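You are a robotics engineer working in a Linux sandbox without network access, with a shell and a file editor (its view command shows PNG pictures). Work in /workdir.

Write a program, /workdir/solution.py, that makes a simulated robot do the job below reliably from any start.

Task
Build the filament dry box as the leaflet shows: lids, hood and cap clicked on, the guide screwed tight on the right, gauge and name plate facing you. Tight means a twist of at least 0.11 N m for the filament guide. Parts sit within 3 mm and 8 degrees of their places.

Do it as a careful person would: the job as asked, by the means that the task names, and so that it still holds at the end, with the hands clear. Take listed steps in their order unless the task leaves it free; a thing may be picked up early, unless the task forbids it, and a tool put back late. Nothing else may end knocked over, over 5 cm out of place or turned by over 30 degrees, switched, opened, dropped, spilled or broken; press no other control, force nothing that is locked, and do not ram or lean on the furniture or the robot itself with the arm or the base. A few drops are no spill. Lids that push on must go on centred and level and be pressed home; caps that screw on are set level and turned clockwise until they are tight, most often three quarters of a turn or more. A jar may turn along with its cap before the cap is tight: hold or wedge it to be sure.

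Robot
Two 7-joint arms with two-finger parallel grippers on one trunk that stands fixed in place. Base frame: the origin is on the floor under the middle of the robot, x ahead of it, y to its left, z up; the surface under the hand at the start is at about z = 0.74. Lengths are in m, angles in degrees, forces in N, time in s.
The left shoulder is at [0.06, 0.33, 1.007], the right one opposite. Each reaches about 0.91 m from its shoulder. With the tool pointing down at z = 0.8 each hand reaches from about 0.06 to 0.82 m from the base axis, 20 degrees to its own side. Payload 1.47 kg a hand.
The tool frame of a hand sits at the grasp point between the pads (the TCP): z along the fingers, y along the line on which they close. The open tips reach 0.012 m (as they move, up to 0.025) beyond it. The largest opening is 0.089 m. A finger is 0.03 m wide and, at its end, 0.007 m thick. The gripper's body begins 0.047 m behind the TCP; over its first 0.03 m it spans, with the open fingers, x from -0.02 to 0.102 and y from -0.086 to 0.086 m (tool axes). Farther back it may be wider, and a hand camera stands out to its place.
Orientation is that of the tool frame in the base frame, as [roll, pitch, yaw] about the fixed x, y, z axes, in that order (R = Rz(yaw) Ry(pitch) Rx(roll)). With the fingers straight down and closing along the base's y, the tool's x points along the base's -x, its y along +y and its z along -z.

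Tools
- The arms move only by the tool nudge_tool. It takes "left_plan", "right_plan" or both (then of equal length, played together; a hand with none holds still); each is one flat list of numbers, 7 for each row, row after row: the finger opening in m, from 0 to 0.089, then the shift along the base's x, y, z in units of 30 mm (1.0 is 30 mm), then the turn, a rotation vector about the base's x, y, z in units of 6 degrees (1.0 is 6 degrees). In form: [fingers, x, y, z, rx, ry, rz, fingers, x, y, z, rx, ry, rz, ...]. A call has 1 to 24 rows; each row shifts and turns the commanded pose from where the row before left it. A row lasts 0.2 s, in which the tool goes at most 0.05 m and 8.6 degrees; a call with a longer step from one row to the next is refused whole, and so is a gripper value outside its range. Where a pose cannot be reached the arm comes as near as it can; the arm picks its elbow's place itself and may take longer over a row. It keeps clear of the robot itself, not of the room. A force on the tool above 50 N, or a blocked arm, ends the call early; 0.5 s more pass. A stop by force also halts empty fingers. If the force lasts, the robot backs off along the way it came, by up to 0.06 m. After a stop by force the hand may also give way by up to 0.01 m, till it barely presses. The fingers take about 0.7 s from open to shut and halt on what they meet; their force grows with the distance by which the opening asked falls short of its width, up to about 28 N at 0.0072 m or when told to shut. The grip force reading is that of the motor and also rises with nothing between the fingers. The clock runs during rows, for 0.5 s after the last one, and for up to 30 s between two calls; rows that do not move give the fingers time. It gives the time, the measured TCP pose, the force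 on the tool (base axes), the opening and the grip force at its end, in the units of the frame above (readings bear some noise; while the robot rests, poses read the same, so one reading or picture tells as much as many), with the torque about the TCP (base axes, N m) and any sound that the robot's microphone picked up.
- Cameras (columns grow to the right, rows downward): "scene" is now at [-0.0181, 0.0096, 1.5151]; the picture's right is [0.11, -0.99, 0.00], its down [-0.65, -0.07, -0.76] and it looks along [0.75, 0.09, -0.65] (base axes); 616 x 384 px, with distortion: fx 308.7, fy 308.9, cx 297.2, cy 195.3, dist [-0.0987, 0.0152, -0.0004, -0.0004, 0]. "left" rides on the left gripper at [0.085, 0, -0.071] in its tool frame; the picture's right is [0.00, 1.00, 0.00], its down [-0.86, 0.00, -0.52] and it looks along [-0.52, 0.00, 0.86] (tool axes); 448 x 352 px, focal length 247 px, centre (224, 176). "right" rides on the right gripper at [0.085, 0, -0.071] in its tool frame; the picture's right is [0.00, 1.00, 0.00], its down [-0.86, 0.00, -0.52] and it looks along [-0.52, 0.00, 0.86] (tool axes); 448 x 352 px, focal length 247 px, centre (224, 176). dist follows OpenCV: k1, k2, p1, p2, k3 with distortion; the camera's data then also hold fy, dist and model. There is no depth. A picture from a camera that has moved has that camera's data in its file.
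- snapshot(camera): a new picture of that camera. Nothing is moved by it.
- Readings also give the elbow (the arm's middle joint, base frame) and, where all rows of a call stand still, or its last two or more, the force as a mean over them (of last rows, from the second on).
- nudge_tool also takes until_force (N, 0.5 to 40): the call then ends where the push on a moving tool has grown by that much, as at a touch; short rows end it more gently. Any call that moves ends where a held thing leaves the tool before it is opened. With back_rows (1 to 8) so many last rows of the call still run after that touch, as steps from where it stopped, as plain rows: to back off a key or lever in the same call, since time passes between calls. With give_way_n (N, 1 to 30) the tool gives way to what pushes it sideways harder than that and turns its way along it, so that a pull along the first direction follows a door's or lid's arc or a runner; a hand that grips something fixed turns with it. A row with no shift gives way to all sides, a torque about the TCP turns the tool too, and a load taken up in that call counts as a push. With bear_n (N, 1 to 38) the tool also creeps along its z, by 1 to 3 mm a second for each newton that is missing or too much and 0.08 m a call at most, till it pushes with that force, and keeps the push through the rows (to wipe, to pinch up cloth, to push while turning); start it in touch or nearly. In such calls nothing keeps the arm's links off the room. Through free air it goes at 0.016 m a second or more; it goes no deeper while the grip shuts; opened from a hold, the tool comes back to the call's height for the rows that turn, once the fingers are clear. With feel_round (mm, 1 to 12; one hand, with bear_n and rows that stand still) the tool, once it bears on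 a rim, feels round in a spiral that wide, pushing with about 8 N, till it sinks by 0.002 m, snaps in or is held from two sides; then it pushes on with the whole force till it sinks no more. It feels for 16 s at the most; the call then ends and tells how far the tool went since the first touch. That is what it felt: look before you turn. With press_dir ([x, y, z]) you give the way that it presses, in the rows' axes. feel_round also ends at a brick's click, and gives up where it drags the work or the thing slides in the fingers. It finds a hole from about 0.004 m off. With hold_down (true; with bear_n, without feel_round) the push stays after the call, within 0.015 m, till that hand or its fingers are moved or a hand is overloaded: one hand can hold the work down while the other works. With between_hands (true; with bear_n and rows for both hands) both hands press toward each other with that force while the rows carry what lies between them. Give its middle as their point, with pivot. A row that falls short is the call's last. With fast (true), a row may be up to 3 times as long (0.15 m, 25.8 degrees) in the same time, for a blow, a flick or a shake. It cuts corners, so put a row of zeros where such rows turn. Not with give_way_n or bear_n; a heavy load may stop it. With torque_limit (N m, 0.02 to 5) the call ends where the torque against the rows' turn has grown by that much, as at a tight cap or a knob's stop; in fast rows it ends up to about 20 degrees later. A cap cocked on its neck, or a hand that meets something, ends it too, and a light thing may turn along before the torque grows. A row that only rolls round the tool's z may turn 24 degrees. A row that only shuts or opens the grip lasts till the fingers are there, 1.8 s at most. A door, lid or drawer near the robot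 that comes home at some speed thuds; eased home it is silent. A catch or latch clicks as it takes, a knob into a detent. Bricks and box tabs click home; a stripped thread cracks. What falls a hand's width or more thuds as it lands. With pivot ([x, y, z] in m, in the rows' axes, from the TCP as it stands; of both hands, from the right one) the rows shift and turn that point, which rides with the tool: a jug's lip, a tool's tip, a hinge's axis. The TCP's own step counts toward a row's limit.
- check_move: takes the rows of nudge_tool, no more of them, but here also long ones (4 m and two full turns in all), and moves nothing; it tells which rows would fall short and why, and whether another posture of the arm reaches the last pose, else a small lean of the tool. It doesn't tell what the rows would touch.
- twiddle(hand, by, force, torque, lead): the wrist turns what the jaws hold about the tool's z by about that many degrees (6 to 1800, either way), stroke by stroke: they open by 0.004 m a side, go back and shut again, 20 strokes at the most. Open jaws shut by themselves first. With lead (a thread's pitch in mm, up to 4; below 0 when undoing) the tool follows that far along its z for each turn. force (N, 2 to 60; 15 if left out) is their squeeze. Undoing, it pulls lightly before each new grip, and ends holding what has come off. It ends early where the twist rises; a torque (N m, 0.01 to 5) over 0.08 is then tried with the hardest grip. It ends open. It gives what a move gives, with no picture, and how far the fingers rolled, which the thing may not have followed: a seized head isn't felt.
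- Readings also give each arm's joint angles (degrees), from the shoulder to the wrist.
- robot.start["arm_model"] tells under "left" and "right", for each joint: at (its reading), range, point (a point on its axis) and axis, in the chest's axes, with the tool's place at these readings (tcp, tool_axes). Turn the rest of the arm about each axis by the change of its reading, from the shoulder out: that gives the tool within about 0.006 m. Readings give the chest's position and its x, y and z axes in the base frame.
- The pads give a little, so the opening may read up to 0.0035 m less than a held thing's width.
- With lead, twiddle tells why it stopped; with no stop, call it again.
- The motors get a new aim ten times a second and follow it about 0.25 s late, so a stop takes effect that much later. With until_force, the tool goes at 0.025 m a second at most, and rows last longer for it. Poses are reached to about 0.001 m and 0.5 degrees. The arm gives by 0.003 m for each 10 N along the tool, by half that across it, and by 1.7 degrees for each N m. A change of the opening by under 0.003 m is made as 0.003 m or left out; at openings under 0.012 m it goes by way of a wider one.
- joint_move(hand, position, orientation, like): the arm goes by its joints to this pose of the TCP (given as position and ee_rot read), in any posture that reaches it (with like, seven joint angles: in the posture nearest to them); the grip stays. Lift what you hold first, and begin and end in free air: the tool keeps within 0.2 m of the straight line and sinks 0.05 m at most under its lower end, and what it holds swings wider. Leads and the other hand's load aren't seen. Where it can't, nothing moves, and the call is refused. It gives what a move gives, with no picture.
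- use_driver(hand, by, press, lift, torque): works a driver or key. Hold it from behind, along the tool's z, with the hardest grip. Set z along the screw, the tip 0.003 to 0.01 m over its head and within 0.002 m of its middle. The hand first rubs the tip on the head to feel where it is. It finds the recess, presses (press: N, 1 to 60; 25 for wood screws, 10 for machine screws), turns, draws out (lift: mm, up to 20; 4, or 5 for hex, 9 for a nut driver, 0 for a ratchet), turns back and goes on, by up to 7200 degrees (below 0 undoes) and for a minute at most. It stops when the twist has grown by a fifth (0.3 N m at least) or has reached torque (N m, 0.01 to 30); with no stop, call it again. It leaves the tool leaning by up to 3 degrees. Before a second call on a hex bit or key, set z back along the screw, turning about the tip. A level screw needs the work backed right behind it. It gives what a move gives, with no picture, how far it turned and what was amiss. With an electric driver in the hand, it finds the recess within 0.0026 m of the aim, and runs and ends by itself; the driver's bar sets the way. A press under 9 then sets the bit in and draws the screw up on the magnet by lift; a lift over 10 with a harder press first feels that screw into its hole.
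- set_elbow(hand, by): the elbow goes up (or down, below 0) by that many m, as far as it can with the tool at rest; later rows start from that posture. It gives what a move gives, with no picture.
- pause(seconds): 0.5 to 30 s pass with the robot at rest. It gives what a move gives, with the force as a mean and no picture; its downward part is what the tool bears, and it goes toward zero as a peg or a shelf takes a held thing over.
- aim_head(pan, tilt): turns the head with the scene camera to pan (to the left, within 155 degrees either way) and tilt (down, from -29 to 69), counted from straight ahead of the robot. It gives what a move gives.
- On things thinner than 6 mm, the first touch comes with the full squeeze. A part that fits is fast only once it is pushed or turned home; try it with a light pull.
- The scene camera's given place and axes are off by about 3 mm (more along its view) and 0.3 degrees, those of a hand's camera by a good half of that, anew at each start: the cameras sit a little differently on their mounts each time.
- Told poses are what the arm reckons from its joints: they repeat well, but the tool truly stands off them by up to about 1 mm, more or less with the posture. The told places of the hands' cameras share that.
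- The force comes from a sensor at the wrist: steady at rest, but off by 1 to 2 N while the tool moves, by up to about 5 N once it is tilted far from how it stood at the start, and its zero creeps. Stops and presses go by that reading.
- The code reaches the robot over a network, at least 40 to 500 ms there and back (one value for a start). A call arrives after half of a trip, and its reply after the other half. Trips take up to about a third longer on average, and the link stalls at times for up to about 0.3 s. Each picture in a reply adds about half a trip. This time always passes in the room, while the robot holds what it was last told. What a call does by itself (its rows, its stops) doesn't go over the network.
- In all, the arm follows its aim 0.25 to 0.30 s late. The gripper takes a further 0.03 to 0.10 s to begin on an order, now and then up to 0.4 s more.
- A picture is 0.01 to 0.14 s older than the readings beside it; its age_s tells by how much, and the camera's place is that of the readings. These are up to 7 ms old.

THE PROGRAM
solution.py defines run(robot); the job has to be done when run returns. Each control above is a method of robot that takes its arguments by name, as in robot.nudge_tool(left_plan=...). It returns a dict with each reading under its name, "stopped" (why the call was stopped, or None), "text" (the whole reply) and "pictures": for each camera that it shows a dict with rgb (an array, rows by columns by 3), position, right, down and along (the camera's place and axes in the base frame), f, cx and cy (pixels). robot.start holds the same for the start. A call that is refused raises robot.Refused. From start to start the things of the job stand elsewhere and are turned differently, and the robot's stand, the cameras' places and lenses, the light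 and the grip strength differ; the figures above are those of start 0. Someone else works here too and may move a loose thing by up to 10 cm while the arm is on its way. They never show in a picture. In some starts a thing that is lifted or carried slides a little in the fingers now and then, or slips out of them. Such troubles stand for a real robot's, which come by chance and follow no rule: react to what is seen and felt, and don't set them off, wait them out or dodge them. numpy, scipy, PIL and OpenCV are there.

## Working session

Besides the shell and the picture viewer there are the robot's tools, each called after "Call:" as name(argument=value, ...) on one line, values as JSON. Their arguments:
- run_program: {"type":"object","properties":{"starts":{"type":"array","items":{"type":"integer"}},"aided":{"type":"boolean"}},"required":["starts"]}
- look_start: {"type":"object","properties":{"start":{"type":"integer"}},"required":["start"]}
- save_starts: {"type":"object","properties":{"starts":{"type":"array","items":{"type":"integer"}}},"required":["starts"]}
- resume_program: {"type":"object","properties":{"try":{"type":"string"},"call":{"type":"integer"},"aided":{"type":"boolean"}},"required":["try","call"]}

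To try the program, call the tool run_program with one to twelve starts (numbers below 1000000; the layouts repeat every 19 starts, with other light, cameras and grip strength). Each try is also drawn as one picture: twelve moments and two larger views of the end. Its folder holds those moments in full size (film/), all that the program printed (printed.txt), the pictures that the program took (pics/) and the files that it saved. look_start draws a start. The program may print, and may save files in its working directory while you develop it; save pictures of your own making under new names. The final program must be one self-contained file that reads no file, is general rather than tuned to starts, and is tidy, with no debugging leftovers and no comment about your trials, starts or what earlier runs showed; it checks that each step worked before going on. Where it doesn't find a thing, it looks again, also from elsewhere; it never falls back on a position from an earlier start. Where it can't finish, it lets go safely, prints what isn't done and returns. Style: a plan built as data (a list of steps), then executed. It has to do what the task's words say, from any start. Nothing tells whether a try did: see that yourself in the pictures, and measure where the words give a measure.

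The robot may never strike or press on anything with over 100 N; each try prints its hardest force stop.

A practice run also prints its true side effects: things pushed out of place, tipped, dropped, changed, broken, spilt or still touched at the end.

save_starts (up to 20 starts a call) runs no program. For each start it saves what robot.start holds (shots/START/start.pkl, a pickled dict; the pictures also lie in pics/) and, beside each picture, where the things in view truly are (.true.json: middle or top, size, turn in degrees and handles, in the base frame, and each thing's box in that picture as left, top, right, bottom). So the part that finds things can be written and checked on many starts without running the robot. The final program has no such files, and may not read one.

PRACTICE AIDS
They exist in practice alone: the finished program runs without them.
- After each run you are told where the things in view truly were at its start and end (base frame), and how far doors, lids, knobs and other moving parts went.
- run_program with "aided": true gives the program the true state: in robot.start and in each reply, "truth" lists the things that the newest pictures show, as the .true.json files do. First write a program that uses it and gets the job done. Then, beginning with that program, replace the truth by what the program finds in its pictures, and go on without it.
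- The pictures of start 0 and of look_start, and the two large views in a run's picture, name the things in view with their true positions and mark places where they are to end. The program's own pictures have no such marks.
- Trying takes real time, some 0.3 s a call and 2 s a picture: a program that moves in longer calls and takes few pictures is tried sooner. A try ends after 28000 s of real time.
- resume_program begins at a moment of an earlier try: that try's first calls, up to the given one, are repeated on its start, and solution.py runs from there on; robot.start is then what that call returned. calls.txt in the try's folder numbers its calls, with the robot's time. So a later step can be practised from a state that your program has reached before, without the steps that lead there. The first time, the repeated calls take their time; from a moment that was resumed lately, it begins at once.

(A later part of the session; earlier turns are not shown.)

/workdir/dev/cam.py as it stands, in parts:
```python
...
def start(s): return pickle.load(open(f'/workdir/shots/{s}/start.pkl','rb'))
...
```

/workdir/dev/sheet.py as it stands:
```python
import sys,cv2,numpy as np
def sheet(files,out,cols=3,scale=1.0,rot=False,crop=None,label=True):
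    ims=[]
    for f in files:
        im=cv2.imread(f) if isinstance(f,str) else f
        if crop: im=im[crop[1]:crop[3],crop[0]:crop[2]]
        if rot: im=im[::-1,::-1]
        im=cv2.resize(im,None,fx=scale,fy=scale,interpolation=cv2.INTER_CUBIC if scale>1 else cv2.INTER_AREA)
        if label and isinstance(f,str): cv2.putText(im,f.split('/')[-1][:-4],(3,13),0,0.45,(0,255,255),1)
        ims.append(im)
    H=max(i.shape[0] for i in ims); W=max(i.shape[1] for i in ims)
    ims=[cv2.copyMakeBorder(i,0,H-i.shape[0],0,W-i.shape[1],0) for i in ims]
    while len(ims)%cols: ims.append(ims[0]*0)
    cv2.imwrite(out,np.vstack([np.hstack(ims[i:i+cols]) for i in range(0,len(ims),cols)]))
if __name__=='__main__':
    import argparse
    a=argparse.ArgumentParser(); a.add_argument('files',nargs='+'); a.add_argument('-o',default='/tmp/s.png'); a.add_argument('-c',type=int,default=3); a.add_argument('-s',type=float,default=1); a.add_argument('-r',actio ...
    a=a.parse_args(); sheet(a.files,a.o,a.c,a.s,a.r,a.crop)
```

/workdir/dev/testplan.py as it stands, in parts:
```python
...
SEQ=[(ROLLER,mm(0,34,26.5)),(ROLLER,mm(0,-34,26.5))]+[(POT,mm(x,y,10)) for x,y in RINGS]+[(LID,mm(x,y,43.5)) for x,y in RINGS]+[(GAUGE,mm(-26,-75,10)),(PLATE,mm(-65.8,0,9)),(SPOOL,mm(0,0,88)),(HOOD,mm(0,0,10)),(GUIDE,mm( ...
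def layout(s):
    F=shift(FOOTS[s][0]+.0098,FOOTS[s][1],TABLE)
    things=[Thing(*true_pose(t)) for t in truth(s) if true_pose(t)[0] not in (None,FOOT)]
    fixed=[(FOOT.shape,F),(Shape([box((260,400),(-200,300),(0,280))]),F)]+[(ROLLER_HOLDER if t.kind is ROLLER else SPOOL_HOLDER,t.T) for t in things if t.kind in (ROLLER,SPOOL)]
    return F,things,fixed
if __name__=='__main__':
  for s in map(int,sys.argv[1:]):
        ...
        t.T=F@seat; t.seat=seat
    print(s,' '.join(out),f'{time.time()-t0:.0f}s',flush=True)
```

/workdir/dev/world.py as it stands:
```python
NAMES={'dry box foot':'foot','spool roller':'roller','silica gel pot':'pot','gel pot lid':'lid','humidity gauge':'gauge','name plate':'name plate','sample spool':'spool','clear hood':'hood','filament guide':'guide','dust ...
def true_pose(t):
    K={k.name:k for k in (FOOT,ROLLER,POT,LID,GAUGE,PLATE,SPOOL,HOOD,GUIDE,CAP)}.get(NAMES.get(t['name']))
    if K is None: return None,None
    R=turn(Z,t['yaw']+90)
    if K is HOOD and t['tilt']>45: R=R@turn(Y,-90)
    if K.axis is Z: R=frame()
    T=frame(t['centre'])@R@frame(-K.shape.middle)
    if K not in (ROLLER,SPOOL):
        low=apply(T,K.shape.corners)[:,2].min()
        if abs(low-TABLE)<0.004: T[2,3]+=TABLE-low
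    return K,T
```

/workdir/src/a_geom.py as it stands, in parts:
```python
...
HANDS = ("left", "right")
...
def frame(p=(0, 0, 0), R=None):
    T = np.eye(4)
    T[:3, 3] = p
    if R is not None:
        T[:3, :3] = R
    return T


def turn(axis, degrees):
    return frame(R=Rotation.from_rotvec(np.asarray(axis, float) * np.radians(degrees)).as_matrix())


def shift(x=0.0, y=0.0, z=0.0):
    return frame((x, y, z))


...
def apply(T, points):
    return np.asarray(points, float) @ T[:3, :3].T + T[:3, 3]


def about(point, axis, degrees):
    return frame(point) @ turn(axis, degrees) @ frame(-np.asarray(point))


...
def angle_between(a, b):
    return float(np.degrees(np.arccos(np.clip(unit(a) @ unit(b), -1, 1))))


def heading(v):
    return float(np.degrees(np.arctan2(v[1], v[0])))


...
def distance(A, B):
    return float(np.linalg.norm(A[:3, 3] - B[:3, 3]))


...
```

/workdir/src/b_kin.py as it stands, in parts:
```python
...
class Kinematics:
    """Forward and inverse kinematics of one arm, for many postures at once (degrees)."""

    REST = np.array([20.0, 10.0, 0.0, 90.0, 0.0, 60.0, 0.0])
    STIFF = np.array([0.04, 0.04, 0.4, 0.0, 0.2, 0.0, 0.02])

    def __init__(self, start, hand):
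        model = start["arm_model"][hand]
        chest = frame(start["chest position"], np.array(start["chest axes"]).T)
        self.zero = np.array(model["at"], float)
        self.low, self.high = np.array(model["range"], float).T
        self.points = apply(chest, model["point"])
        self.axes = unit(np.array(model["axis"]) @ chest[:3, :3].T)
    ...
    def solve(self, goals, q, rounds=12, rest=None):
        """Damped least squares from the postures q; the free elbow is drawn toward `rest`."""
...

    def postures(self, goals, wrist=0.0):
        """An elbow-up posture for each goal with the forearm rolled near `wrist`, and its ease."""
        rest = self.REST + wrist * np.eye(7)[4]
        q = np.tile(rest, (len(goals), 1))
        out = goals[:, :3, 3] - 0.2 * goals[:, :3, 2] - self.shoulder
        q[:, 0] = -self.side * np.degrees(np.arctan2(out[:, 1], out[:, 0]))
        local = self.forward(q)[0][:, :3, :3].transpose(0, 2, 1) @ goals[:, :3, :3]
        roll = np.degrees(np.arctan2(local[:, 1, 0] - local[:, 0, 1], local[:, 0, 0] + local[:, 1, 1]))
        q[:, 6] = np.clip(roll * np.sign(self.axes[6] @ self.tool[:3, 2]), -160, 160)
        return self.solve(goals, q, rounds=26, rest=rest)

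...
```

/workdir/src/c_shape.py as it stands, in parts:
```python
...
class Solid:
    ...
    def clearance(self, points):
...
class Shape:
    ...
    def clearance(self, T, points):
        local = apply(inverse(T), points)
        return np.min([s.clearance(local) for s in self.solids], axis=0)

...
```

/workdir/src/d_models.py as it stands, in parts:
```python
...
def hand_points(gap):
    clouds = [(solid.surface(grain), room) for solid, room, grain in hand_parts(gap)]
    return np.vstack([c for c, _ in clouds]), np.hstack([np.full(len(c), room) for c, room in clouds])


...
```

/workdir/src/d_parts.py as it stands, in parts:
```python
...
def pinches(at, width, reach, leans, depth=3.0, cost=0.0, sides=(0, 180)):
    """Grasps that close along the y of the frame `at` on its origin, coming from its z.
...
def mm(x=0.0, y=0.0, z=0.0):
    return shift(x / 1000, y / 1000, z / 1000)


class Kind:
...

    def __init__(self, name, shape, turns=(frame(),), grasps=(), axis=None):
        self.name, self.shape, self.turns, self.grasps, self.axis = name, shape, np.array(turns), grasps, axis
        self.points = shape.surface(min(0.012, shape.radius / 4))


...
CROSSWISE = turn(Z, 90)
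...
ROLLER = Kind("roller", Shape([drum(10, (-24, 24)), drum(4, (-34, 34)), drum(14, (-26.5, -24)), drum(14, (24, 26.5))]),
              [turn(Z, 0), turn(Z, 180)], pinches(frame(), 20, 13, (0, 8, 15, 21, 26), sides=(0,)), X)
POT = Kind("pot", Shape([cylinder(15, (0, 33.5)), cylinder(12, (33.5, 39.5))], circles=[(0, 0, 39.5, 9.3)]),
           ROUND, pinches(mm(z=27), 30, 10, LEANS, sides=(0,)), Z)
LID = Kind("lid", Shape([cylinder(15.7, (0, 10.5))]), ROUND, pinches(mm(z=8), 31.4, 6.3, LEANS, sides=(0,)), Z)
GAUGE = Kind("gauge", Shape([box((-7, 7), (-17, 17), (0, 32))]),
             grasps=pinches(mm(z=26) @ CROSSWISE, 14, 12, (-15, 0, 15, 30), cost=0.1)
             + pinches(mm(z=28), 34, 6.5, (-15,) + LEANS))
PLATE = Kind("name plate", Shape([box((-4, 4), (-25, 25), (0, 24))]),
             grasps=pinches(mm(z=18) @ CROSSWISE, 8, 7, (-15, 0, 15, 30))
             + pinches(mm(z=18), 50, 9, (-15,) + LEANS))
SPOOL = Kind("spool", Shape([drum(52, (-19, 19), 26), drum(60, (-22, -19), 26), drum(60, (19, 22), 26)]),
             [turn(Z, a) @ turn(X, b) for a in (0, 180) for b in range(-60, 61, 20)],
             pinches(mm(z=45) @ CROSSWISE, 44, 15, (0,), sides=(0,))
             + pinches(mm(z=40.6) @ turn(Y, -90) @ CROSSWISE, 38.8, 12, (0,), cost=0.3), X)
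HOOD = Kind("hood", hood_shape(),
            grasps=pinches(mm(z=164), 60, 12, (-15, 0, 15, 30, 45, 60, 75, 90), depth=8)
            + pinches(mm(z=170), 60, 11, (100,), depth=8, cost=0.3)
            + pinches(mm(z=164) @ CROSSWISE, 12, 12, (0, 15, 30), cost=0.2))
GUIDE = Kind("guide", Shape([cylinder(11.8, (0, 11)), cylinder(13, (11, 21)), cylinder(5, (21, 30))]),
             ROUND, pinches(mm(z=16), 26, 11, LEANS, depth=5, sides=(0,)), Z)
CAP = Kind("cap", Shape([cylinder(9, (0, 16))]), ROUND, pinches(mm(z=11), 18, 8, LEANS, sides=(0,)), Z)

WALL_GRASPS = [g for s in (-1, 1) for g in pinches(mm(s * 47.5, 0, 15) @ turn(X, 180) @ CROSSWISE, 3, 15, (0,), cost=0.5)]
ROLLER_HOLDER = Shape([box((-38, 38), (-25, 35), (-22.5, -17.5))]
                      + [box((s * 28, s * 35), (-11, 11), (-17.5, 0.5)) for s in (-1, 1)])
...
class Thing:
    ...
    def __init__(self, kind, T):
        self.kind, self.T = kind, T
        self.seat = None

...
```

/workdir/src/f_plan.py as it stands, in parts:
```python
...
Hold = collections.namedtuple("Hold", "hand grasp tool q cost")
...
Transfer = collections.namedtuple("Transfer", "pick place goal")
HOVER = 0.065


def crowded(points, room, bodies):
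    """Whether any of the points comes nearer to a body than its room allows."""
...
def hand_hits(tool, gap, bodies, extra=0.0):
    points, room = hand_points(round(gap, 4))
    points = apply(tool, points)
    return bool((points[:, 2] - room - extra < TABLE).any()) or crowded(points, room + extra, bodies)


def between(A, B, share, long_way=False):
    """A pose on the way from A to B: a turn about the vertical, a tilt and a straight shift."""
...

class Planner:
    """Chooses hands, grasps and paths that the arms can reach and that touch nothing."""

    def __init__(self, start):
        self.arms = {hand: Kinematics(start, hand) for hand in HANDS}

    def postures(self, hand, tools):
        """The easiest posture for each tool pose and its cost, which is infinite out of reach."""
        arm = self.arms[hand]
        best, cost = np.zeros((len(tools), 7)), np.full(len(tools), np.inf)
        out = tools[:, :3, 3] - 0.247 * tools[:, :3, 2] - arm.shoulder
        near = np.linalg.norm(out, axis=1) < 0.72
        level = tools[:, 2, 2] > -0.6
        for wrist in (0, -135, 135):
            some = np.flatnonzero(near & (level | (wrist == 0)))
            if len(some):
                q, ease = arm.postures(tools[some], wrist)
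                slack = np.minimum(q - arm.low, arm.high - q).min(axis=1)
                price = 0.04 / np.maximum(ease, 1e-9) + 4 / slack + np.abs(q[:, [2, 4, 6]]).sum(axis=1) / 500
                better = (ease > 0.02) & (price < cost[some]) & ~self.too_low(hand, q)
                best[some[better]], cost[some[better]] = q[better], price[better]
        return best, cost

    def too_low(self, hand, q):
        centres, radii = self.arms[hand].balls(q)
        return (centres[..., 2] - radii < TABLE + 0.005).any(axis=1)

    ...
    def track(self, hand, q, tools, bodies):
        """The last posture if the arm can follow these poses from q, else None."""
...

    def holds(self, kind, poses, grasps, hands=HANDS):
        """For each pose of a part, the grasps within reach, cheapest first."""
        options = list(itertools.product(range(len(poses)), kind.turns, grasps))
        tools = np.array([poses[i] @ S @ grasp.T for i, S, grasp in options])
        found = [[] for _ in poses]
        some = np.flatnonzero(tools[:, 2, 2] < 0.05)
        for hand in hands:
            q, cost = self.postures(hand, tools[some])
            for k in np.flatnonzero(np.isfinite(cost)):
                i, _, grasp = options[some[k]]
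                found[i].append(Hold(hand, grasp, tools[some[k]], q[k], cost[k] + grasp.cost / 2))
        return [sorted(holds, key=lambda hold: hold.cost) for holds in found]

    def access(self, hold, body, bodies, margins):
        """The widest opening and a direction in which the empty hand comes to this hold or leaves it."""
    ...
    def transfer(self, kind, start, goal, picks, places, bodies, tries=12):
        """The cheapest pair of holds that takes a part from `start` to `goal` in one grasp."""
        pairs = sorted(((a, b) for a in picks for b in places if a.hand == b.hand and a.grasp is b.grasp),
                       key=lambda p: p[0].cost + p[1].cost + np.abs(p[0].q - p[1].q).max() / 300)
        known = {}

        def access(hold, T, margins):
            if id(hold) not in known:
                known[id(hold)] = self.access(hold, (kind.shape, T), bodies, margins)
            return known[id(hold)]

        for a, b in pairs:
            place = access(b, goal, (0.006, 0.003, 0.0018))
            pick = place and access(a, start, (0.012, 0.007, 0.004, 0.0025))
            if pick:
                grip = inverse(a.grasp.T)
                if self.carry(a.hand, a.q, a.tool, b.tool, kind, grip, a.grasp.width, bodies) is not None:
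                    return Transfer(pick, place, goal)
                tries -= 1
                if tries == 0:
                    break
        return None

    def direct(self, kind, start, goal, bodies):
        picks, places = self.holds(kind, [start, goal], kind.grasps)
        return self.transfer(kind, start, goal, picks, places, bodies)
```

```bash
cd /workdir && python3 - <<'E'
p='src/b_kin.py'; s=open(p).read()
s=s.replace('''    REST = np.array([20.0, 10.0, 0.0, 90.0, 0.0, 60.0, 0.0])
''','')
s=s.replace('''    def postures(self, goals, wrist=0.0):
        """An elbow-up posture for each goal with the forearm rolled near `wrist`, and its ease."""
        rest = self.REST + wrist * np.eye(7)[4]
        q = np.tile(rest, (len(goals), 1))
        out = goals[:, :3, 3] - 0.2 * goals[:, :3, 2] - self.shoulder
        q[:, 0] = -self.side * np.degrees(np.arctan2(out[:, 1], out[:, 0]))
''','''    def postures(self, goals, rest):
        """A posture like `rest` for each goal, and its ease (zero out of reach)."""
        q = np.tile(np.array(rest, float), (len(goals), 1))
        out = goals[:, :3, 3] - 0.2 * goals[:, :3, 2] - self.shoulder
        q[:, 0] -= self.side * np.degrees(np.arctan2(out[:, 1], out[:, 0]))
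''')
s=s.replace("return self.solve(goals, q, rounds=26, rest=rest)","return self.solve(goals, q, rounds=26, rest=np.array(rest, float))")
s=s.replace("STIFF = np.array([0.04, 0.04, 0.4, 0.0, 0.2, 0.0, 0.02])","STIFF = np.array([0.0, 0.04, 0.4, 0.0, 0.2, 0.0, 0.02])")
open(p,'w').write(s)
E
cat > /tmp/t.py <<'E'
exec(open('/workdir/dev/lib.py').read())
P=Planner(start(0))
for hand,sg in (('left',1),('right',-1)):
  tools=np.array([shift(x,sg*y,z)@turn(Z,sg*a)@turn(X,0)@SPOOL.grasps[2].T for x,y,z,a in ((.84,.15,.806,-13),(.85,.27,.806,-19),(.74,.25,.806,-21),(.76,.05,.828,0),(.84,.29,.806,31))])
  for rest in ([0,50,0,90,-140,60,0],[20,50,-30,90,-130,60,0],[-20,50,30,90,-130,60,0],[20,50,-30,90,130,60,0],[-20,50,30,90,130,60,0]):
    q,e=P.arms[hand].postures(tools,rest); print(hand,rest,*[(q[i].round().astype(int).tolist() if e[i] else None) for i in range(5)],e,P.too_low(hand,q)*1)
E
python3 /tmp/t.py | sed -e 's/, /,/g'
```

```text
left [0,50,0,90,-140,60,0] None None None [29,46,1,99,-145,60,70] [12,57,4,83,-129,65,58] [0.   0.   0.   0.13 0.12] [0 0 0 0 0]
left [20,50,-30,90,-130,60,0] [38,59,-32,87,-171,49,111] None None [53,51,-29,96,-136,49,83] [31,61,-24,81,-114,51,65] [0.12 0.   0.   0.11 0.1 ] [0 0 0 0 0]
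left [-20,50,30,90,-130,60,0] None None None [8,49,26,100,-154,68,58] [-5,61,27,85,-142,75,49] [0.   0.   0.   0.15 0.13] [0 0 0 0 0]
left [20,50,-30,90,130,60,0] None [15,55,-20,90,163,59,116] [21,41,-22,118,163,72,110] None None [0.   0.13 0.15 0.   0.  ] [0 0 0 0 1]
left [-20,50,30,90,130,60,0] [-17,62,38,87,169,49,64] [-27,61,34,86,144,43,85] [-34,47,35,115,148,57,81] None None [0.12 0.1  0.13 0.   0.  ] [0 0 0 0 0]
right [0,50,0,90,-140,60,0] None None None [32,46,-3,98,-144,59,-108] [13,57,1,83,-128,64,-122] [0.   0.   0.   0.13 0.12] [0 0 0 0 0]
right [20,50,-30,90,-130,60,0] [43,62,-38,87,-169,49,-64] None None [57,52,-33,96,-134,47,-95] [32,61,-26,81,-113,50,-114] [0.12 0.   0.   0.11 0.1 ] [0 0 0 0 0]
right [-20,50,30,90,-130,60,0] None None None [11,48,23,100,-153,67,-120] [-3,60,24,84,-140,73,-130] [0.   0.   0.   0.14 0.12] [0 0 0 0 0]
right [20,50,-30,90,130,60,0] None [19,56,-25,90,165,60,-61] [25,42,-26,118,165,73,-68] None None [0.   0.13 0.15 0.   0.  ] [0 0 0 0 1]
right [-20,50,30,90,130,60,0] [-12,59,32,87,171,49,-111] [-23,59,29,86,146,45,-92] [-29,44,30,116,150,59,-96] None None [0.12 0.11 0.13 0.   0.  ] [0 0 0 0 0]
```

```bash
cd /workdir && python3 - <<'E'
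p='src/f_plan.py'; s=open(p).read()
s=s.replace('''        for wrist in (0, -135, 135):
            some = np.flatnonzero(near & (level | (wrist == 0)))
            if len(some):
                q, ease = arm.postures(tools[some], wrist)
''','''        for rest in POSTURES:
            some = np.flatnonzero(near & (level | (rest is POSTURES[0])))
            if len(some):
                q, ease = arm.postures(tools[some], rest)
''')
s=s.replace("HOVER = 0.065\n","HOVER = 0.065\nPOSTURES = ((0, 20, 0, 90, 0, 50, 0), (10, 50, -15, 90, -130, 60, 0), (-10, 50, 15, 90, 130, 60, 0))\n")
s=s.replace("level = tools[:, 2, 2] > -0.6","level = tools[:, 2, 2] > -0.75")
i=s.index('    def direct(')
s=s[:i]+'''    def route(self, kind, start, goal, bodies, spots=None):
        """The first transfer on the way to the goal, which may lead by one of the free `spots`."""
        picks, places = self.holds(kind, [start, goal], kind.grasps)
        direct = self.transfer(kind, start, goal, picks, places, bodies)
        if direct or spots is None:
            return direct
        picks = self.usable(picks, (kind.shape, start), bodies, PICK_MARGINS)
        places = self.usable(places, (kind.shape, goal), bodies, PLACE_MARGINS)
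        if not picks or not places:
            return None
        grasps = list({id(hold.grasp): hold.grasp for hold in picks + places}.values())
        options = [(pairs(picks, holds)[:1] + pairs(holds, places)[:1], spot, holds)
                   for spot, holds in zip(spots, self.holds(kind, spots, grasps))]
        options = [(sum(map(pair_cost, legs)) + 2 * distance(start, spot), spot, holds)
                   for legs, spot, holds in options if len(legs) == 2]
        for _, spot, holds in sorted(options, key=lambda option: option[0])[:40]:
            first = self.transfer(kind, start, spot, picks, holds, bodies, 2)
            if first and self.transfer(kind, spot, goal, holds, places, bodies, 3):
                return first
        return None

    def usable(self, holds, body, bodies, margins):
        """The best hold of each grasp and hand that can be come at."""
        found = {}
        for hold in holds:
            key = hold.hand, id(hold.grasp)
            if key not in found and len(found) < 8 and self.access(hold, body, bodies, margins):
                found[key] = hold
        return list(found.values())

    def haul(self, kind, start, goal, bodies, spots, fits):
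        """A slide over the table to a place from which there is a route to the goal."""
        centre = apply(start, kind.shape.middle)
        moves = [(shift(x, y) @ about(centre, Z, a) @ start, 4 * np.hypot(x, y) + abs(a) / 150)
                 for x in np.arange(-0.16, 0.01, 0.04) for y in np.arange(-0.12, 0.13, 0.06) for a in range(-60, 61, 20)]
        moves = [(T, effort) for T, effort in moves if fits(T)]
        poses = [T for T, _ in moves]
        picks = self.usable(self.holds(kind, [start], kind.hauls)[0], (kind.shape, start), bodies, PICK_MARGINS[:2])
        options = [(pair_cost(pair) + later[0].cost * 2 + effort, T, pair)
                   for (T, effort), holds, later in zip(moves, self.holds(kind, poses, kind.hauls),
                                                       self.holds(kind, poses, kind.grasps))
                   for pair in pairs(picks, holds)[:1] if later] if picks and moves else []
        for _, T, (a, b) in sorted(options, key=lambda option: option[0])[:30]:
            path = [between(start, T, share) for share in np.linspace(0, 1, 10)]
            tools = [P @ a.grasp.T for P in path]
            place = self.access(b, (kind.shape, T), bodies, PICK_MARGINS[:2])
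            if (place and not any(crowded(apply(P, kind.points), 0.004, bodies) for P in path[1:])
                    and not any(hand_hits(tool, a.grasp.width, bodies) for tool in tools)
                    and self.track(a.hand, a.q, tools, bodies) is not None and self.route(kind, T, goal, bodies, spots)):
                return Transfer(self.access(a, (kind.shape, start), bodies, PICK_MARGINS), place, T)
        return None
'''
s=s.replace('''        pairs = sorted(((a, b) for a in picks for b in places if a.hand == b.hand and a.grasp is b.grasp),
                       key=lambda p: p[0].cost + p[1].cost + np.abs(p[0].q - p[1].q).max() / 300)
''','')
s=s.replace("for a, b in pairs:","for a, b in pairs(picks, places):")
s=s.replace("(0.006, 0.003, 0.0018))","PLACE_MARGINS)").replace("(0.012, 0.007, 0.004, 0.0025))","PICK_MARGINS)")
s=s.replace("HOVER = 0.065\n","HOVER = 0.065\nPICK_MARGINS = (0.012, 0.007, 0.004, 0.0025)\nPLACE_MARGINS = (0.006, 0.003, 0.0018)\n")
s=s.replace('''class Planner:''','''def pair_cost(pair):
    a, b = pair
    return a.cost + b.cost + np.abs(a.q - b.q).max() / 300


def pairs(picks, places):
    """Holds at two places with the same hand and grasp, cheapest first."""
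    return sorted(((a, b) for a in picks for b in places if a.hand == b.hand and a.grasp is b.grasp), key=pair_cost)


class Planner:''')
open(p,'w').write(s)
p='src/d_parts.py'; s=open(p).read()
s=s.replace("+ pinches(mm(z=40.6) @ turn(Y, -90) @ CROSSWISE, 38.8, 12, (0,), cost=0.3), X)","+ [g for s in (-1, 1) for g in pinches(mm(-20.5, s * 39), 42, 18.3, (60,), 12.4, -0.3, (0,))], X)")
s=s.replace('''def __init__(self, name, shape, turns=(frame(),), grasps=(), axis=None):
        self.name, self.shape, self.turns, self.grasps, self.axis = name, shape, np.array(turns), grasps, axis
''','''def __init__(self, name, shape, turns=(frame(),), grasps=(), axis=None, hauls=()):
        self.name, self.shape, self.turns, self.axis = name, shape, np.array(turns), axis
        self.grasps, self.hauls = grasps, hauls
''')
s=s.replace('''            + pinches(mm(z=164) @ CROSSWISE, 12, 12, (0, 15, 30), cost=0.2))''','''            + pinches(mm(z=164) @ CROSSWISE, 12, 12, (0, 15, 30), cost=0.2),
            hauls=[g for a in (-1, 1) for b in (-1, 1) for g in pinches(
                mm(a * 15, b * 99.5, 12) @ turn(X, 180) @ turn(Z, 90 + a * 90), 3, 14, (30, 45), 10, sides=(0,))])''')
s=s.replace('''WALL_GRASPS = [g for s in (-1, 1) for g in pinches(mm(s * 47.5, 0, 15) @ turn(X, 180) @ CROSSWISE, 3, 15, (0,), cost=0.5)]
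''','')
open(p,'w').write(s)
E
cat > dev/testhood.py <<'E'
exec(open('/workdir/dev/testplan.py').read().split("if __name__")[0])
def gi(kind,g): return [x is g for x in list(kind.grasps)+list(kind.hauls)].index(True)
def show(kind,r): return f"{r.pick.hold.hand[0]}{gi(kind,r.pick.hold.grasp)} lean {angle_between(r.pick.hold.tool[:3,2],-Z):.0f}>{angle_between(r.place.hold.tool[:3,2],-Z):.0f} c{r.pick.hold.cost:.1f}/{r.place.hold.cost:.1f} to {apply(r.goal,kind.shape.middle)[:2]}@{heading(r.goal[:3,1])-90:.0f}"
for s in map(int,sys.argv[1:]):
    P=Planner(start(s)); F,things,fixed=layout(s); out=[]; t0=time.time()
    for kind,seat in SEQ:
        c=[t for t in things if t.kind is kind and t.seat is None]
        if not c: continue
        t=c[0]; bodies=fixed+[o.body for o in things if o is not t]
        def fits(T):
            p=apply(T,kind.points[::5]); return p[:,0].min()>F[0,3]-.24 and abs(p[:,1]-F[1,3]).max()<.62 and not crowded(p,.015,bodies)
        if kind in (SPOOL,HOOD):
            spots=[T for x in np.arange(.45,.81,.05) for y in np.arange(-.55,.56,.05) for a in range(0,360,30) for T in [shift(x,y,TABLE)@turn(Z,a)] if np.hypot(x-t.T[0,3],y-t.T[1,3])<.35 and fits(T)] if kind is HOOD else None
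            T=t.T
            for k in range(4):
                r=P.route(kind,T,F@seat,bodies,spots) or (kind.hauls and P.haul(kind,T,F@seat,bodies,spots,fits))
                if not r: out.append(kind.name+' FAIL'); break
                out.append(show(kind,r)); T=r.goal
                if distance(T,F@seat)<.001: break
        t.T=F@seat; t.seat=seat
    print(s,' | '.join(out),f'{time.time()-t0:.0f}s',flush=True)
E
(python3 dev/testhood.py 0 1 2 3 4 5 6 7 8 9 > /tmp/a.txt 2>&1 &  python3 dev/testhood.py 10 11 12 13 14 15 16 17 18 > /tmp/b.txt 2>&1; wait; cat /tmp/a.txt /tmp/b.txt)
```

```text
0 l0 lean 60>60 c0.8/0.8 to [0.66 0.  ]@0 | hood FAIL 1s
1 spool FAIL | r3 lean 30>30 c0.8/0.8 to [ 0.81 -0.1 ]@0 1s
2 l0 lean 60>60 c0.9/0.9 to [0.71 0.05]@0 | r12 lean 45>45 c1.3/1.1 to [ 0.65 -0.25]@90 | r3 lean 30>30 c0.9/0.8 to [0.71 0.05]@0 2s
3 spool FAIL | r0 lean 75>15 c1.2/0.9 to [ 0.65 -0.25]@-30 | l4 lean 45>45 c0.9/1.0 to [0.76 0.05]@0 5s
4 spool FAIL | r0 lean 75>15 c1.7/0.8 to [ 0.6  -0.15]@0 | l3 lean 30>30 c0.8/0.7 to [0.76 0.05]@0 2s
5 l0 lean 40>0 c1.1/0.8 to [0.66 0.1 ]@0 | hood FAIL 1s
6 l0 lean 60>60 c0.8/0.8 to [ 0.66 -0.05]@0 | hood FAIL 1s
7 l0 lean 0>20 c0.8/0.8 to [0.66 0.1 ]@0 | r14 lean 15>75 c1.3/1.4 to [ 0.55 -0.2 ]@-60 | l2 lean 15>15 c0.6/0.5 to [0.66 0.1 ]@0 2s
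8 l0 lean 0>20 c0.8/0.8 to [0.66 0.1 ]@0 | hood FAIL 1s
9 l0 lean 0>20 c0.7/0.8 to [0.66 0.05]@0 | hood FAIL 1s
10 spool FAIL | hood FAIL 1s
11 spool FAIL | hood FAIL 1s
12 l0 lean 0>40 c0.8/1.0 to [ 0.71 -0.05]@0 | r12 lean 45>45 c1.2/1.1 to [ 0.6  -0.25]@90 | r2 lean 15>15 c0.6/0.6 to [ 0.71 -0.05]@0 2s
13 l0 lean 20>40 c0.8/0.9 to [0.71 0.05]@0 | r14 lean 15>75 c1.7/1.5 to [ 0.6 -0.2]@90 | r3 lean 30>30 c0.8/0.8 to [0.71 0.05]@0 2s
14 spool FAIL | r0 lean 75>15 c1.2/0.8 to [ 0.6  -0.15]@60 | r3 lean 30>30 c0.8/0.8 to [0.71 0.05]@0 2s
15 l0 lean 60>60 c0.9/1.0 to [ 0.71 -0.1 ]@0 | r12 lean 45>45 c1.1/1.0 to [ 0.6  -0.35]@90 | r2 lean 15>15 c0.7/0.6 to [ 0.71 -0.1 ]@0 2s
16 l0 lean 60>60 c1.0/1.2 to [0.76 0.05]@0 | hood FAIL 1s
17 l0 lean 60>60 c0.8/0.9 to [0.71 0.05]@0 | r3 lean 30>30 c0.8/0.8 to [0.71 0.05]@0 1s
18 l0 lean 0>60 c0.8/1.2 to [0.76 0.05]@0 | hood FAIL 1s
```

```bash
cd /workdir && python3 - <<'E'
p='src/d_parts.py'; s=open(p).read()
s=s.replace('''pinches(mm(z=164), 60, 12, (-15, 0, 15, 30, 45, 60, 75, 90), depth=8)
            + pinches(mm(z=170), 60, 11, (100,), depth=8, cost=0.3)''','''pinches(mm(z=164), 60, 12, range(-90, 91, 15), depth=8)
            + pinches(mm(z=169), 60, 8, (-100, 100), depth=8, cost=0.3)''')
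open(p,'w').write(s)
E
cat > /tmp/t.py <<'E'
exec(open('/workdir/dev/lib.py').read())
for k in (ROLLER,POT,LID,GAUGE,PLATE,SPOOL,HOOD,GUIDE,CAP):
    out=[]
    for g in list(k.grasps)+list(k.hauls):
        p,room=hand_points(round(g.width+.0025,4)); c=k.shape.clearance(frame(),apply(g.T,p))-room; i=c.argmin()
        out.append(f'{c[i]*1000:.1f}'+(str((p[i]*1000).round().astype(int)) if c[i]<0 else ''))
    print(k.name,*out)
E
python3 /tmp/t.py
```

```text
roller 0.3 0.3 0.3 0.3 0.3
pot 0.2 0.3 0.3 0.3 0.3 0.3 0.3
lid 0.3 0.3 0.3 0.3 0.3 0.3 0.3
gauge 0.2 0.2 0.2 0.2 0.2 0.2 0.2 0.2 0.2 0.2 0.2 0.2 0.2 0.2 0.2 0.2 0.2 0.2 0.2 0.2 0.2 0.2 0.2 0.2
name plate 0.2 0.2 0.2 0.2 0.2 0.2 0.2 0.2 0.2 0.2 0.2 0.2 0.2 0.2 0.2 0.2 0.2 0.2 0.2 0.2 0.2 0.2 0.2 0.2
spool 0.2 -0.1[ 15 -22   2] -0.1[15 22  2]
hood -3.5[ 20 -70 -31] 0.2 0.2 0.2 0.2 0.2 0.2 0.2 0.2 0.2 0.2 0.2 -3.5[-20 -70 -31] -3.5[ 20 -70 -31] 0.3 0.3 0.3 0.3 0.2 0.2 0.2 0.2 0.2 0.2 0.2 -3.5[-20 -70 -31] -6.8[ 76  11 -47] -4.0[-20 -70 -31] -6.8[ 76 -22 -47] -4.0[-20 -70 -31] 0.2 0.2 0.2 0.2 0.2 0.2 0.2 -0.7[-20  -3 -12] 0.2 -0.7[-20  -3 -12] 0.3 -0.8[-20   3 -12] 0.3 -0.8[-20   3 -12]
guide 0.2 0.3 0.3 0.3 0.3 0.3 0.3
cap 0.2 0.3 0.3 0.3 0.3 0.3 0.3
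```

```bash
cd /workdir && python3 - <<'E'
p='src/d_parts.py'; s=open(p).read()
s=s.replace('''pinches(mm(z=164), 60, 12, range(-90, 91, 15), depth=8)
            + pinches(mm(z=169), 60, 8, (-100, 100), depth=8, cost=0.3)''','''pinches(mm(z=164), 60, 12, range(-75, 76, 15), depth=8)
            + pinches(mm(z=168), 60, 11, (-90, 90), depth=10)''')
s=s.replace("mm(-20.5, s * 39), 42,","mm(-20.5, s * 38.8), 42.4,")
s=s.replace("mm(a * 15, b * 99.5, 12) @ turn(X, 180) @ turn(Z, 90 + a * 90), 3, 14, (30, 45), 10, sides=(0,))])","mm(a * 20, b * 99.5, 8) @ turn(X, 180) @ turn(Z, 90 + a * 90), 3, 16, (30, 42), 10, sides=(0,))])")
open(p,'w').write(s)
E
python3 /tmp/t.py | grep -E 'hood|spool'; (python3 dev/testhood.py 0 1 2 3 4 5 6 7 8 9 > /tmp/a.txt 2>&1 &  python3 dev/testhood.py 10 11 12 13 14 15 16 17 18 > /tmp/b.txt 2>&1; wait; cat /tmp/a.txt /tmp/b.txt)
```

```text
spool 0.2 0.2 0.2
hood 0.2 0.2 0.2 0.2 0.2 0.2 0.2 0.2 0.2 0.2 0.2 0.3 0.3 0.3 0.3 0.2 0.2 0.2 0.2 0.2 0.2 0.2 -0.5[ 20 -70 -31] -0.5[-20 -70 -31] -0.5[ 20 -70 -31] -0.5[-20 -70 -31] 0.2 0.2 0.2 0.2 0.2 0.2 0.2 0.2 0.2 0.2 0.3 0.2 0.3 0.2
0 l0 lean 60>60 c0.8/0.8 to [0.66 0.  ]@0 | r38 lean 60>60 c0.8/0.8 to [ 0.64 -0.39]@73 | r4 lean 75>15 c1.2/0.7 to [ 0.6  -0.35]@0 | r6 lean 15>15 c0.4/0.6 to [0.66 0.  ]@0 5s
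1 l1 lean 60>76 c0.7/1.1 to [ 0.81 -0.1 ]@0 | r7 lean 30>30 c0.8/0.8 to [ 0.81 -0.1 ]@0 1s
2 l0 lean 60>60 c0.9/0.9 to [0.71 0.05]@0 | r2 lean 45>45 c1.4/1.1 to [ 0.6  -0.15]@-90 | l6 lean 15>15 c0.9/0.6 to [0.71 0.05]@0 3s
3 l1 lean 60>67 c0.8/0.8 to [0.76 0.05]@0 | r4 lean 75>15 c1.2/0.9 to [ 0.65 -0.25]@-30 | l8 lean 45>45 c0.9/1.0 to [0.76 0.05]@0 2s
4 l1 lean 60>67 c0.9/0.8 to [0.76 0.05]@0 | r3 lean 60>30 c1.2/1.1 to [ 0.65 -0.2 ]@-60 | l7 lean 30>30 c0.9/0.7 to [0.76 0.05]@0 2s
5 l2 lean 67>60 c0.8/0.9 to [0.66 0.1 ]@0 | r1 lean 30>60 c1.6/1.4 to [ 0.6  -0.15]@-60 | l6 lean 15>15 c0.7/0.5 to [0.66 0.1 ]@0 2s
6 l0 lean 60>60 c0.8/0.8 to [ 0.66 -0.05]@0 | r36 lean 60>60 c0.7/0.7 to [ 0.57 -0.43]@-91 | r4 lean 75>15 c1.2/0.7 to [ 0.55 -0.5 ]@-30 | r6 lean 15>15 c0.5/0.5 to [ 0.66 -0.05]@0 5s
7 l0 lean 0>20 c0.8/0.8 to [0.66 0.1 ]@0 | r3 lean 60>30 c1.1/0.9 to [ 0.55 -0.2 ]@-60 | l6 lean 15>15 c0.6/0.5 to [0.66 0.1 ]@0 3s
8 l1 lean 60>67 c0.7/0.8 to [0.66 0.1 ]@0 | r36 lean 60>60 c0.7/0.7 to [ 0.67 -0.18]@-90 | r21 lean 15>75 c1.3/1.4 to [ 0.55 -0.2 ]@-60 | l6 lean 15>15 c0.6/0.5 to [0.66 0.1 ]@0 9s
9 l0 lean 0>20 c0.7/0.8 to [0.66 0.05]@0 | hood FAIL 1s
10 l1 lean 60>67 c0.8/0.9 to [0.71 0.  ]@0 | r37 lean 48>48 c1.0/0.9 to [ 0.73 -0.33]@-90 | r20 lean 30>60 c1.5/1.2 to [ 0.6 -0.4]@-90 | r6 lean 15>15 c0.6/0.8 to [0.71 0.  ]@0 4s
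11 l1 lean 60>67 c0.7/0.9 to [0.71 0.  ]@0 | r36 lean 60>60 c0.9/0.8 to [ 0.65 -0.39]@-234 | r21 lean 15>75 c1.4/1.4 to [ 0.6 -0.3]@90 | r6 lean 15>15 c0.6/0.8 to [0.71 0.  ]@0 4s
12 l1 lean 60>76 c0.9/0.8 to [ 0.71 -0.05]@0 | r19 lean 45>45 c1.2/1.1 to [ 0.6  -0.25]@90 | r6 lean 15>15 c0.6/0.6 to [ 0.71 -0.05]@0 2s
13 l1 lean 60>67 c0.7/0.8 to [0.71 0.05]@0 | r21 lean 15>75 c1.7/1.5 to [ 0.6 -0.2]@90 | r7 lean 30>30 c0.8/0.8 to [0.71 0.05]@0 2s
14 l1 lean 60>67 c0.8/0.8 to [0.71 0.05]@0 | r4 lean 75>15 c1.2/0.8 to [ 0.6  -0.15]@60 | r7 lean 30>30 c0.8/0.8 to [0.71 0.05]@0 3s
15 r1 lean 60>62 c0.9/0.8 to [ 0.71 -0.1 ]@0 | r3 lean 60>30 c1.2/0.9 to [ 0.55 -0.4 ]@0 | r6 lean 15>15 c0.5/0.6 to [ 0.71 -0.1 ]@0 3s
16 l1 lean 76>67 c0.9/0.8 to [0.76 0.05]@0 | hood FAIL 1s
17 l1 lean 67>76 c0.8/0.8 to [0.71 0.05]@0 | r7 lean 30>30 c0.8/0.8 to [0.71 0.05]@0 1s
18 l1 lean 60>67 c0.8/0.8 to [0.76 0.05]@0 | r38 lean 60>60 c0.8/0.9 to [ 0.75 -0.27]@-264 | r21 lean 15>75 c1.9/1.4 to [ 0.65 -0.4 ]@90 | r8 lean 45>45 c1.1/1.0 to [0.76 0.05]@0 5s
```

```bash
cd /workdir && python3 - <<'E'
p='src/d_parts.py'; s=open(p).read()
s=s.replace("pinches(mm(z=168), 60, 11, (-90, 90), depth=10)","pinches(mm(z=169), 60, 11, (-90, 90), depth=10)")
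s=s.replace("3, 16, (30, 42), 10, sides=(0,))])","3, 16, (30, 42), 10, sides=(0,))]\n            + [g for a in (-20, 20) for g in pinches(mm(z=170) @ turn(Z, a), 61, 16, (-90, 90), 16)])")
open(p,'w').write(s)
p='src/f_plan.py'; s=open(p).read()
s=s.replace('''        options = list(itertools.product(range(len(poses)), kind.turns, grasps))
        tools = np.array([poses[i] @ S @ grasp.T for i, S, grasp in options])
        found = [[] for _ in poses]
        some = np.flatnonzero(tools[:, 2, 2] < 0.05)
        for hand in hands:
            q, cost = self.postures(hand, tools[some])
            for k in np.flatnonzero(np.isfinite(cost)):
                i, _, grasp = options[some[k]]
                found[i].append(Hold(hand, grasp, tools[some[k]], q[k], cost[k] + grasp.cost / 2))
''','''        found, options = [[] for _ in poses], []
        for grasp, S in itertools.product(grasps, kind.turns):
            tools = np.array(poses) @ S @ grasp.T
            lowest = (tools[:, 2, :3] @ hand_points(round(grasp.width, 4))[0].T).min(axis=1) + tools[:, 2, 3]
            options += [(i, grasp, tools[i]) for i in np.flatnonzero((lowest > TABLE) & (tools[:, 2, 2] < 0.05))]
        for hand in HANDS if options else ():
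            for (i, grasp, tool), q, cost in zip(options, *self.postures(hand, np.array([o[2] for o in options]))):
                if np.isfinite(cost):
                    found[i].append(Hold(hand, grasp, tool, q, cost + grasp.cost / 2))
''').replace("def holds(self, kind, poses, grasps, hands=HANDS)","def holds(self, kind, poses, grasps)")
s=s.replace("for x in np.arange(-0.16, 0.01, 0.04) for y in np.arange(-0.12, 0.13, 0.06) for a in range(-60, 61, 20)]","for x in np.arange(-0.18, 0.01, 0.03) for y in np.arange(-0.12, 0.13, 0.04) for a in range(-90, 91, 18)]")
s=s.replace("key=lambda option: option[0])[:30]:","key=lambda option: option[0])[:150]:")
open(p,'w').write(s)
E
python3 /tmp/t.py | grep -E 'hood|spool'; (python3 dev/testhood.py 0 1 2 3 4 5 6 7 8 9 > /tmp/a.txt 2>&1 &  python3 dev/testhood.py 10 11 12 13 14 15 16 17 18 > /tmp/b.txt 2>&1; wait; cat /tmp/a.txt /tmp/b.txt | sed -e 's/^\([0-9]*\) [^|]*|/\1/')
```

```text
spool 0.2 0.2 0.2
hood 0.2 0.2 0.2 0.2 0.2 0.2 0.2 0.2 0.2 0.2 0.2 0.3 0.3 0.3 0.3 0.2 0.2 0.2 0.2 0.2 0.2 0.2 0.2 0.2 0.3 0.2 0.2 0.2 0.2 0.2 0.2 0.2 0.2 0.2 0.2 0.2 0.3 0.2 0.3 0.2 -6.5[ 50   0 -47] -2.5[-20 -71 -65] -6.5[ 50   0 -47] -2.5[-20 -71 -65] -6.5[ 50   0 -47] -2.5[-20 -45 -31] -6.5[ 50   0 -47] -2.5[-20 -45 -31]
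0 r38 lean 60>60 c0.8/0.7 to [ 0.66 -0.27]@-263 | r19 lean 45>45 c1.0/1.1 to [ 0.65 -0.25]@90 | r6 lean 15>15 c0.7/0.6 to [0.66 0.  ]@0 6s
1 r7 lean 30>30 c0.8/0.8 to [ 0.81 -0.1 ]@0 1s
2 r2 lean 45>45 c1.4/1.1 to [ 0.6  -0.15]@-90 | l6 lean 15>15 c0.9/0.6 to [0.71 0.05]@0 3s
3 r4 lean 75>15 c1.2/0.9 to [ 0.65 -0.25]@-30 | l8 lean 45>45 c0.9/1.0 to [0.76 0.05]@0 3s
4 r3 lean 60>30 c1.2/1.1 to [ 0.65 -0.2 ]@-60 | l7 lean 30>30 c0.9/0.7 to [0.76 0.05]@0 2s
5 r25 lean 0>90 c1.2/1.7 to [ 0.6  -0.15]@-60 | l6 lean 15>15 c0.7/0.5 to [0.66 0.1 ]@0 2s
6 r25 lean 0>90 c1.8/1.6 to [ 0.6 -0.4]@-90 | r6 lean 15>15 c0.6/0.5 to [ 0.66 -0.05]@0 2s
7 r3 lean 60>30 c1.1/0.9 to [ 0.55 -0.2 ]@-60 | l6 lean 15>15 c0.6/0.5 to [0.66 0.1 ]@0 3s
8 r25 lean 0>90 c1.5/1.6 to [ 0.55 -0.2 ]@-60 | l6 lean 15>15 c0.6/0.5 to [0.66 0.1 ]@0 2s
9 l37 lean 48>48 c1.1/1.0 to [ 0.67 -0.18]@-178 | r25 lean 0>90 c1.8/1.5 to [ 0.6 -0.2]@-90 | r6 lean 15>15 c0.7/0.7 to [0.66 0.05]@0 4s
10 r37 lean 48>48 c1.0/0.9 to [ 0.71 -0.41]@-94 | r19 lean 45>45 c1.3/1.2 to [ 0.6 -0.5]@-90 | r6 lean 15>15 c0.6/0.8 to [0.71 0.  ]@0 5s
11 r36 lean 60>60 c0.9/0.8 to [ 0.65 -0.37]@-232 | r25 lean 0>90 c1.2/1.5 to [ 0.6 -0.3]@90 | r6 lean 15>15 c0.6/0.8 to [0.71 0.  ]@0 5s
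12 r19 lean 45>45 c1.2/1.1 to [ 0.6  -0.25]@90 | r6 lean 15>15 c0.6/0.6 to [ 0.71 -0.05]@0 2s
13 r21 lean 15>75 c1.7/1.5 to [ 0.6 -0.2]@90 | r7 lean 30>30 c0.8/0.8 to [0.71 0.05]@0 2s
14 r4 lean 75>15 c1.2/0.8 to [ 0.6  -0.15]@60 | r7 lean 30>30 c0.8/0.8 to [0.71 0.05]@0 3s
15 r3 lean 60>30 c1.2/0.9 to [ 0.55 -0.4 ]@0 | r6 lean 15>15 c0.5/0.6 to [ 0.71 -0.1 ]@0 2s
16 hood FAIL 1s
17 r7 lean 30>30 c0.8/0.8 to [0.71 0.05]@0 1s
18 r38 lean 60>60 c0.8/0.9 to [ 0.73 -0.39]@82 | r20 lean 30>60 c1.4/1.2 to [ 0.65 -0.4 ]@90 | r8 lean 45>45 c1.1/1.0 to [0.76 0.05]@0 5s
```

```bash
cd /workdir && python3 - <<'E'
p='src/d_parts.py'; s=open(p).read()
s=s.replace("pinches(mm(z=170) @ turn(Z, a), 61, 16, (-90, 90), 16)])","pinches(mm(z=173) @ turn(Z, a), 61, 16, (90,), 16)])")
open(p,'w').write(s)
E
python3 /tmp/t.py | grep -E 'hood' | cut -c 130-; python3 dev/testhood.py 16 9 0
```

```text
0.2 0.2 0.2 0.2 0.2 0.3 0.2 0.3 0.2 0.5 0.4 0.4 0.5
16 l1 lean 76>67 c0.9/0.8 to [0.76 0.05]@0 | r43 lean 20>20 c1.3/1.3 to [ 0.77 -0.27]@71 | r4 lean 75>15 c1.3/0.9 to [ 0.6 -0.1]@0 | l7 lean 30>30 c0.8/0.7 to [0.76 0.05]@0 4s
9 l0 lean 0>20 c0.7/0.8 to [0.66 0.05]@0 | l37 lean 48>48 c1.1/1.0 to [ 0.67 -0.18]@-178 | r25 lean 0>90 c1.8/1.5 to [ 0.6 -0.2]@-90 | r6 lean 15>15 c0.7/0.7 to [0.66 0.05]@0 4s
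0 l0 lean 60>60 c0.8/0.8 to [0.66 0.  ]@0 | r38 lean 60>60 c0.8/0.7 to [ 0.66 -0.27]@-263 | r19 lean 45>45 c1.0/1.1 to [ 0.65 -0.25]@90 | r6 lean 15>15 c0.7/0.6 to [0.66 0.  ]@0 6s
```

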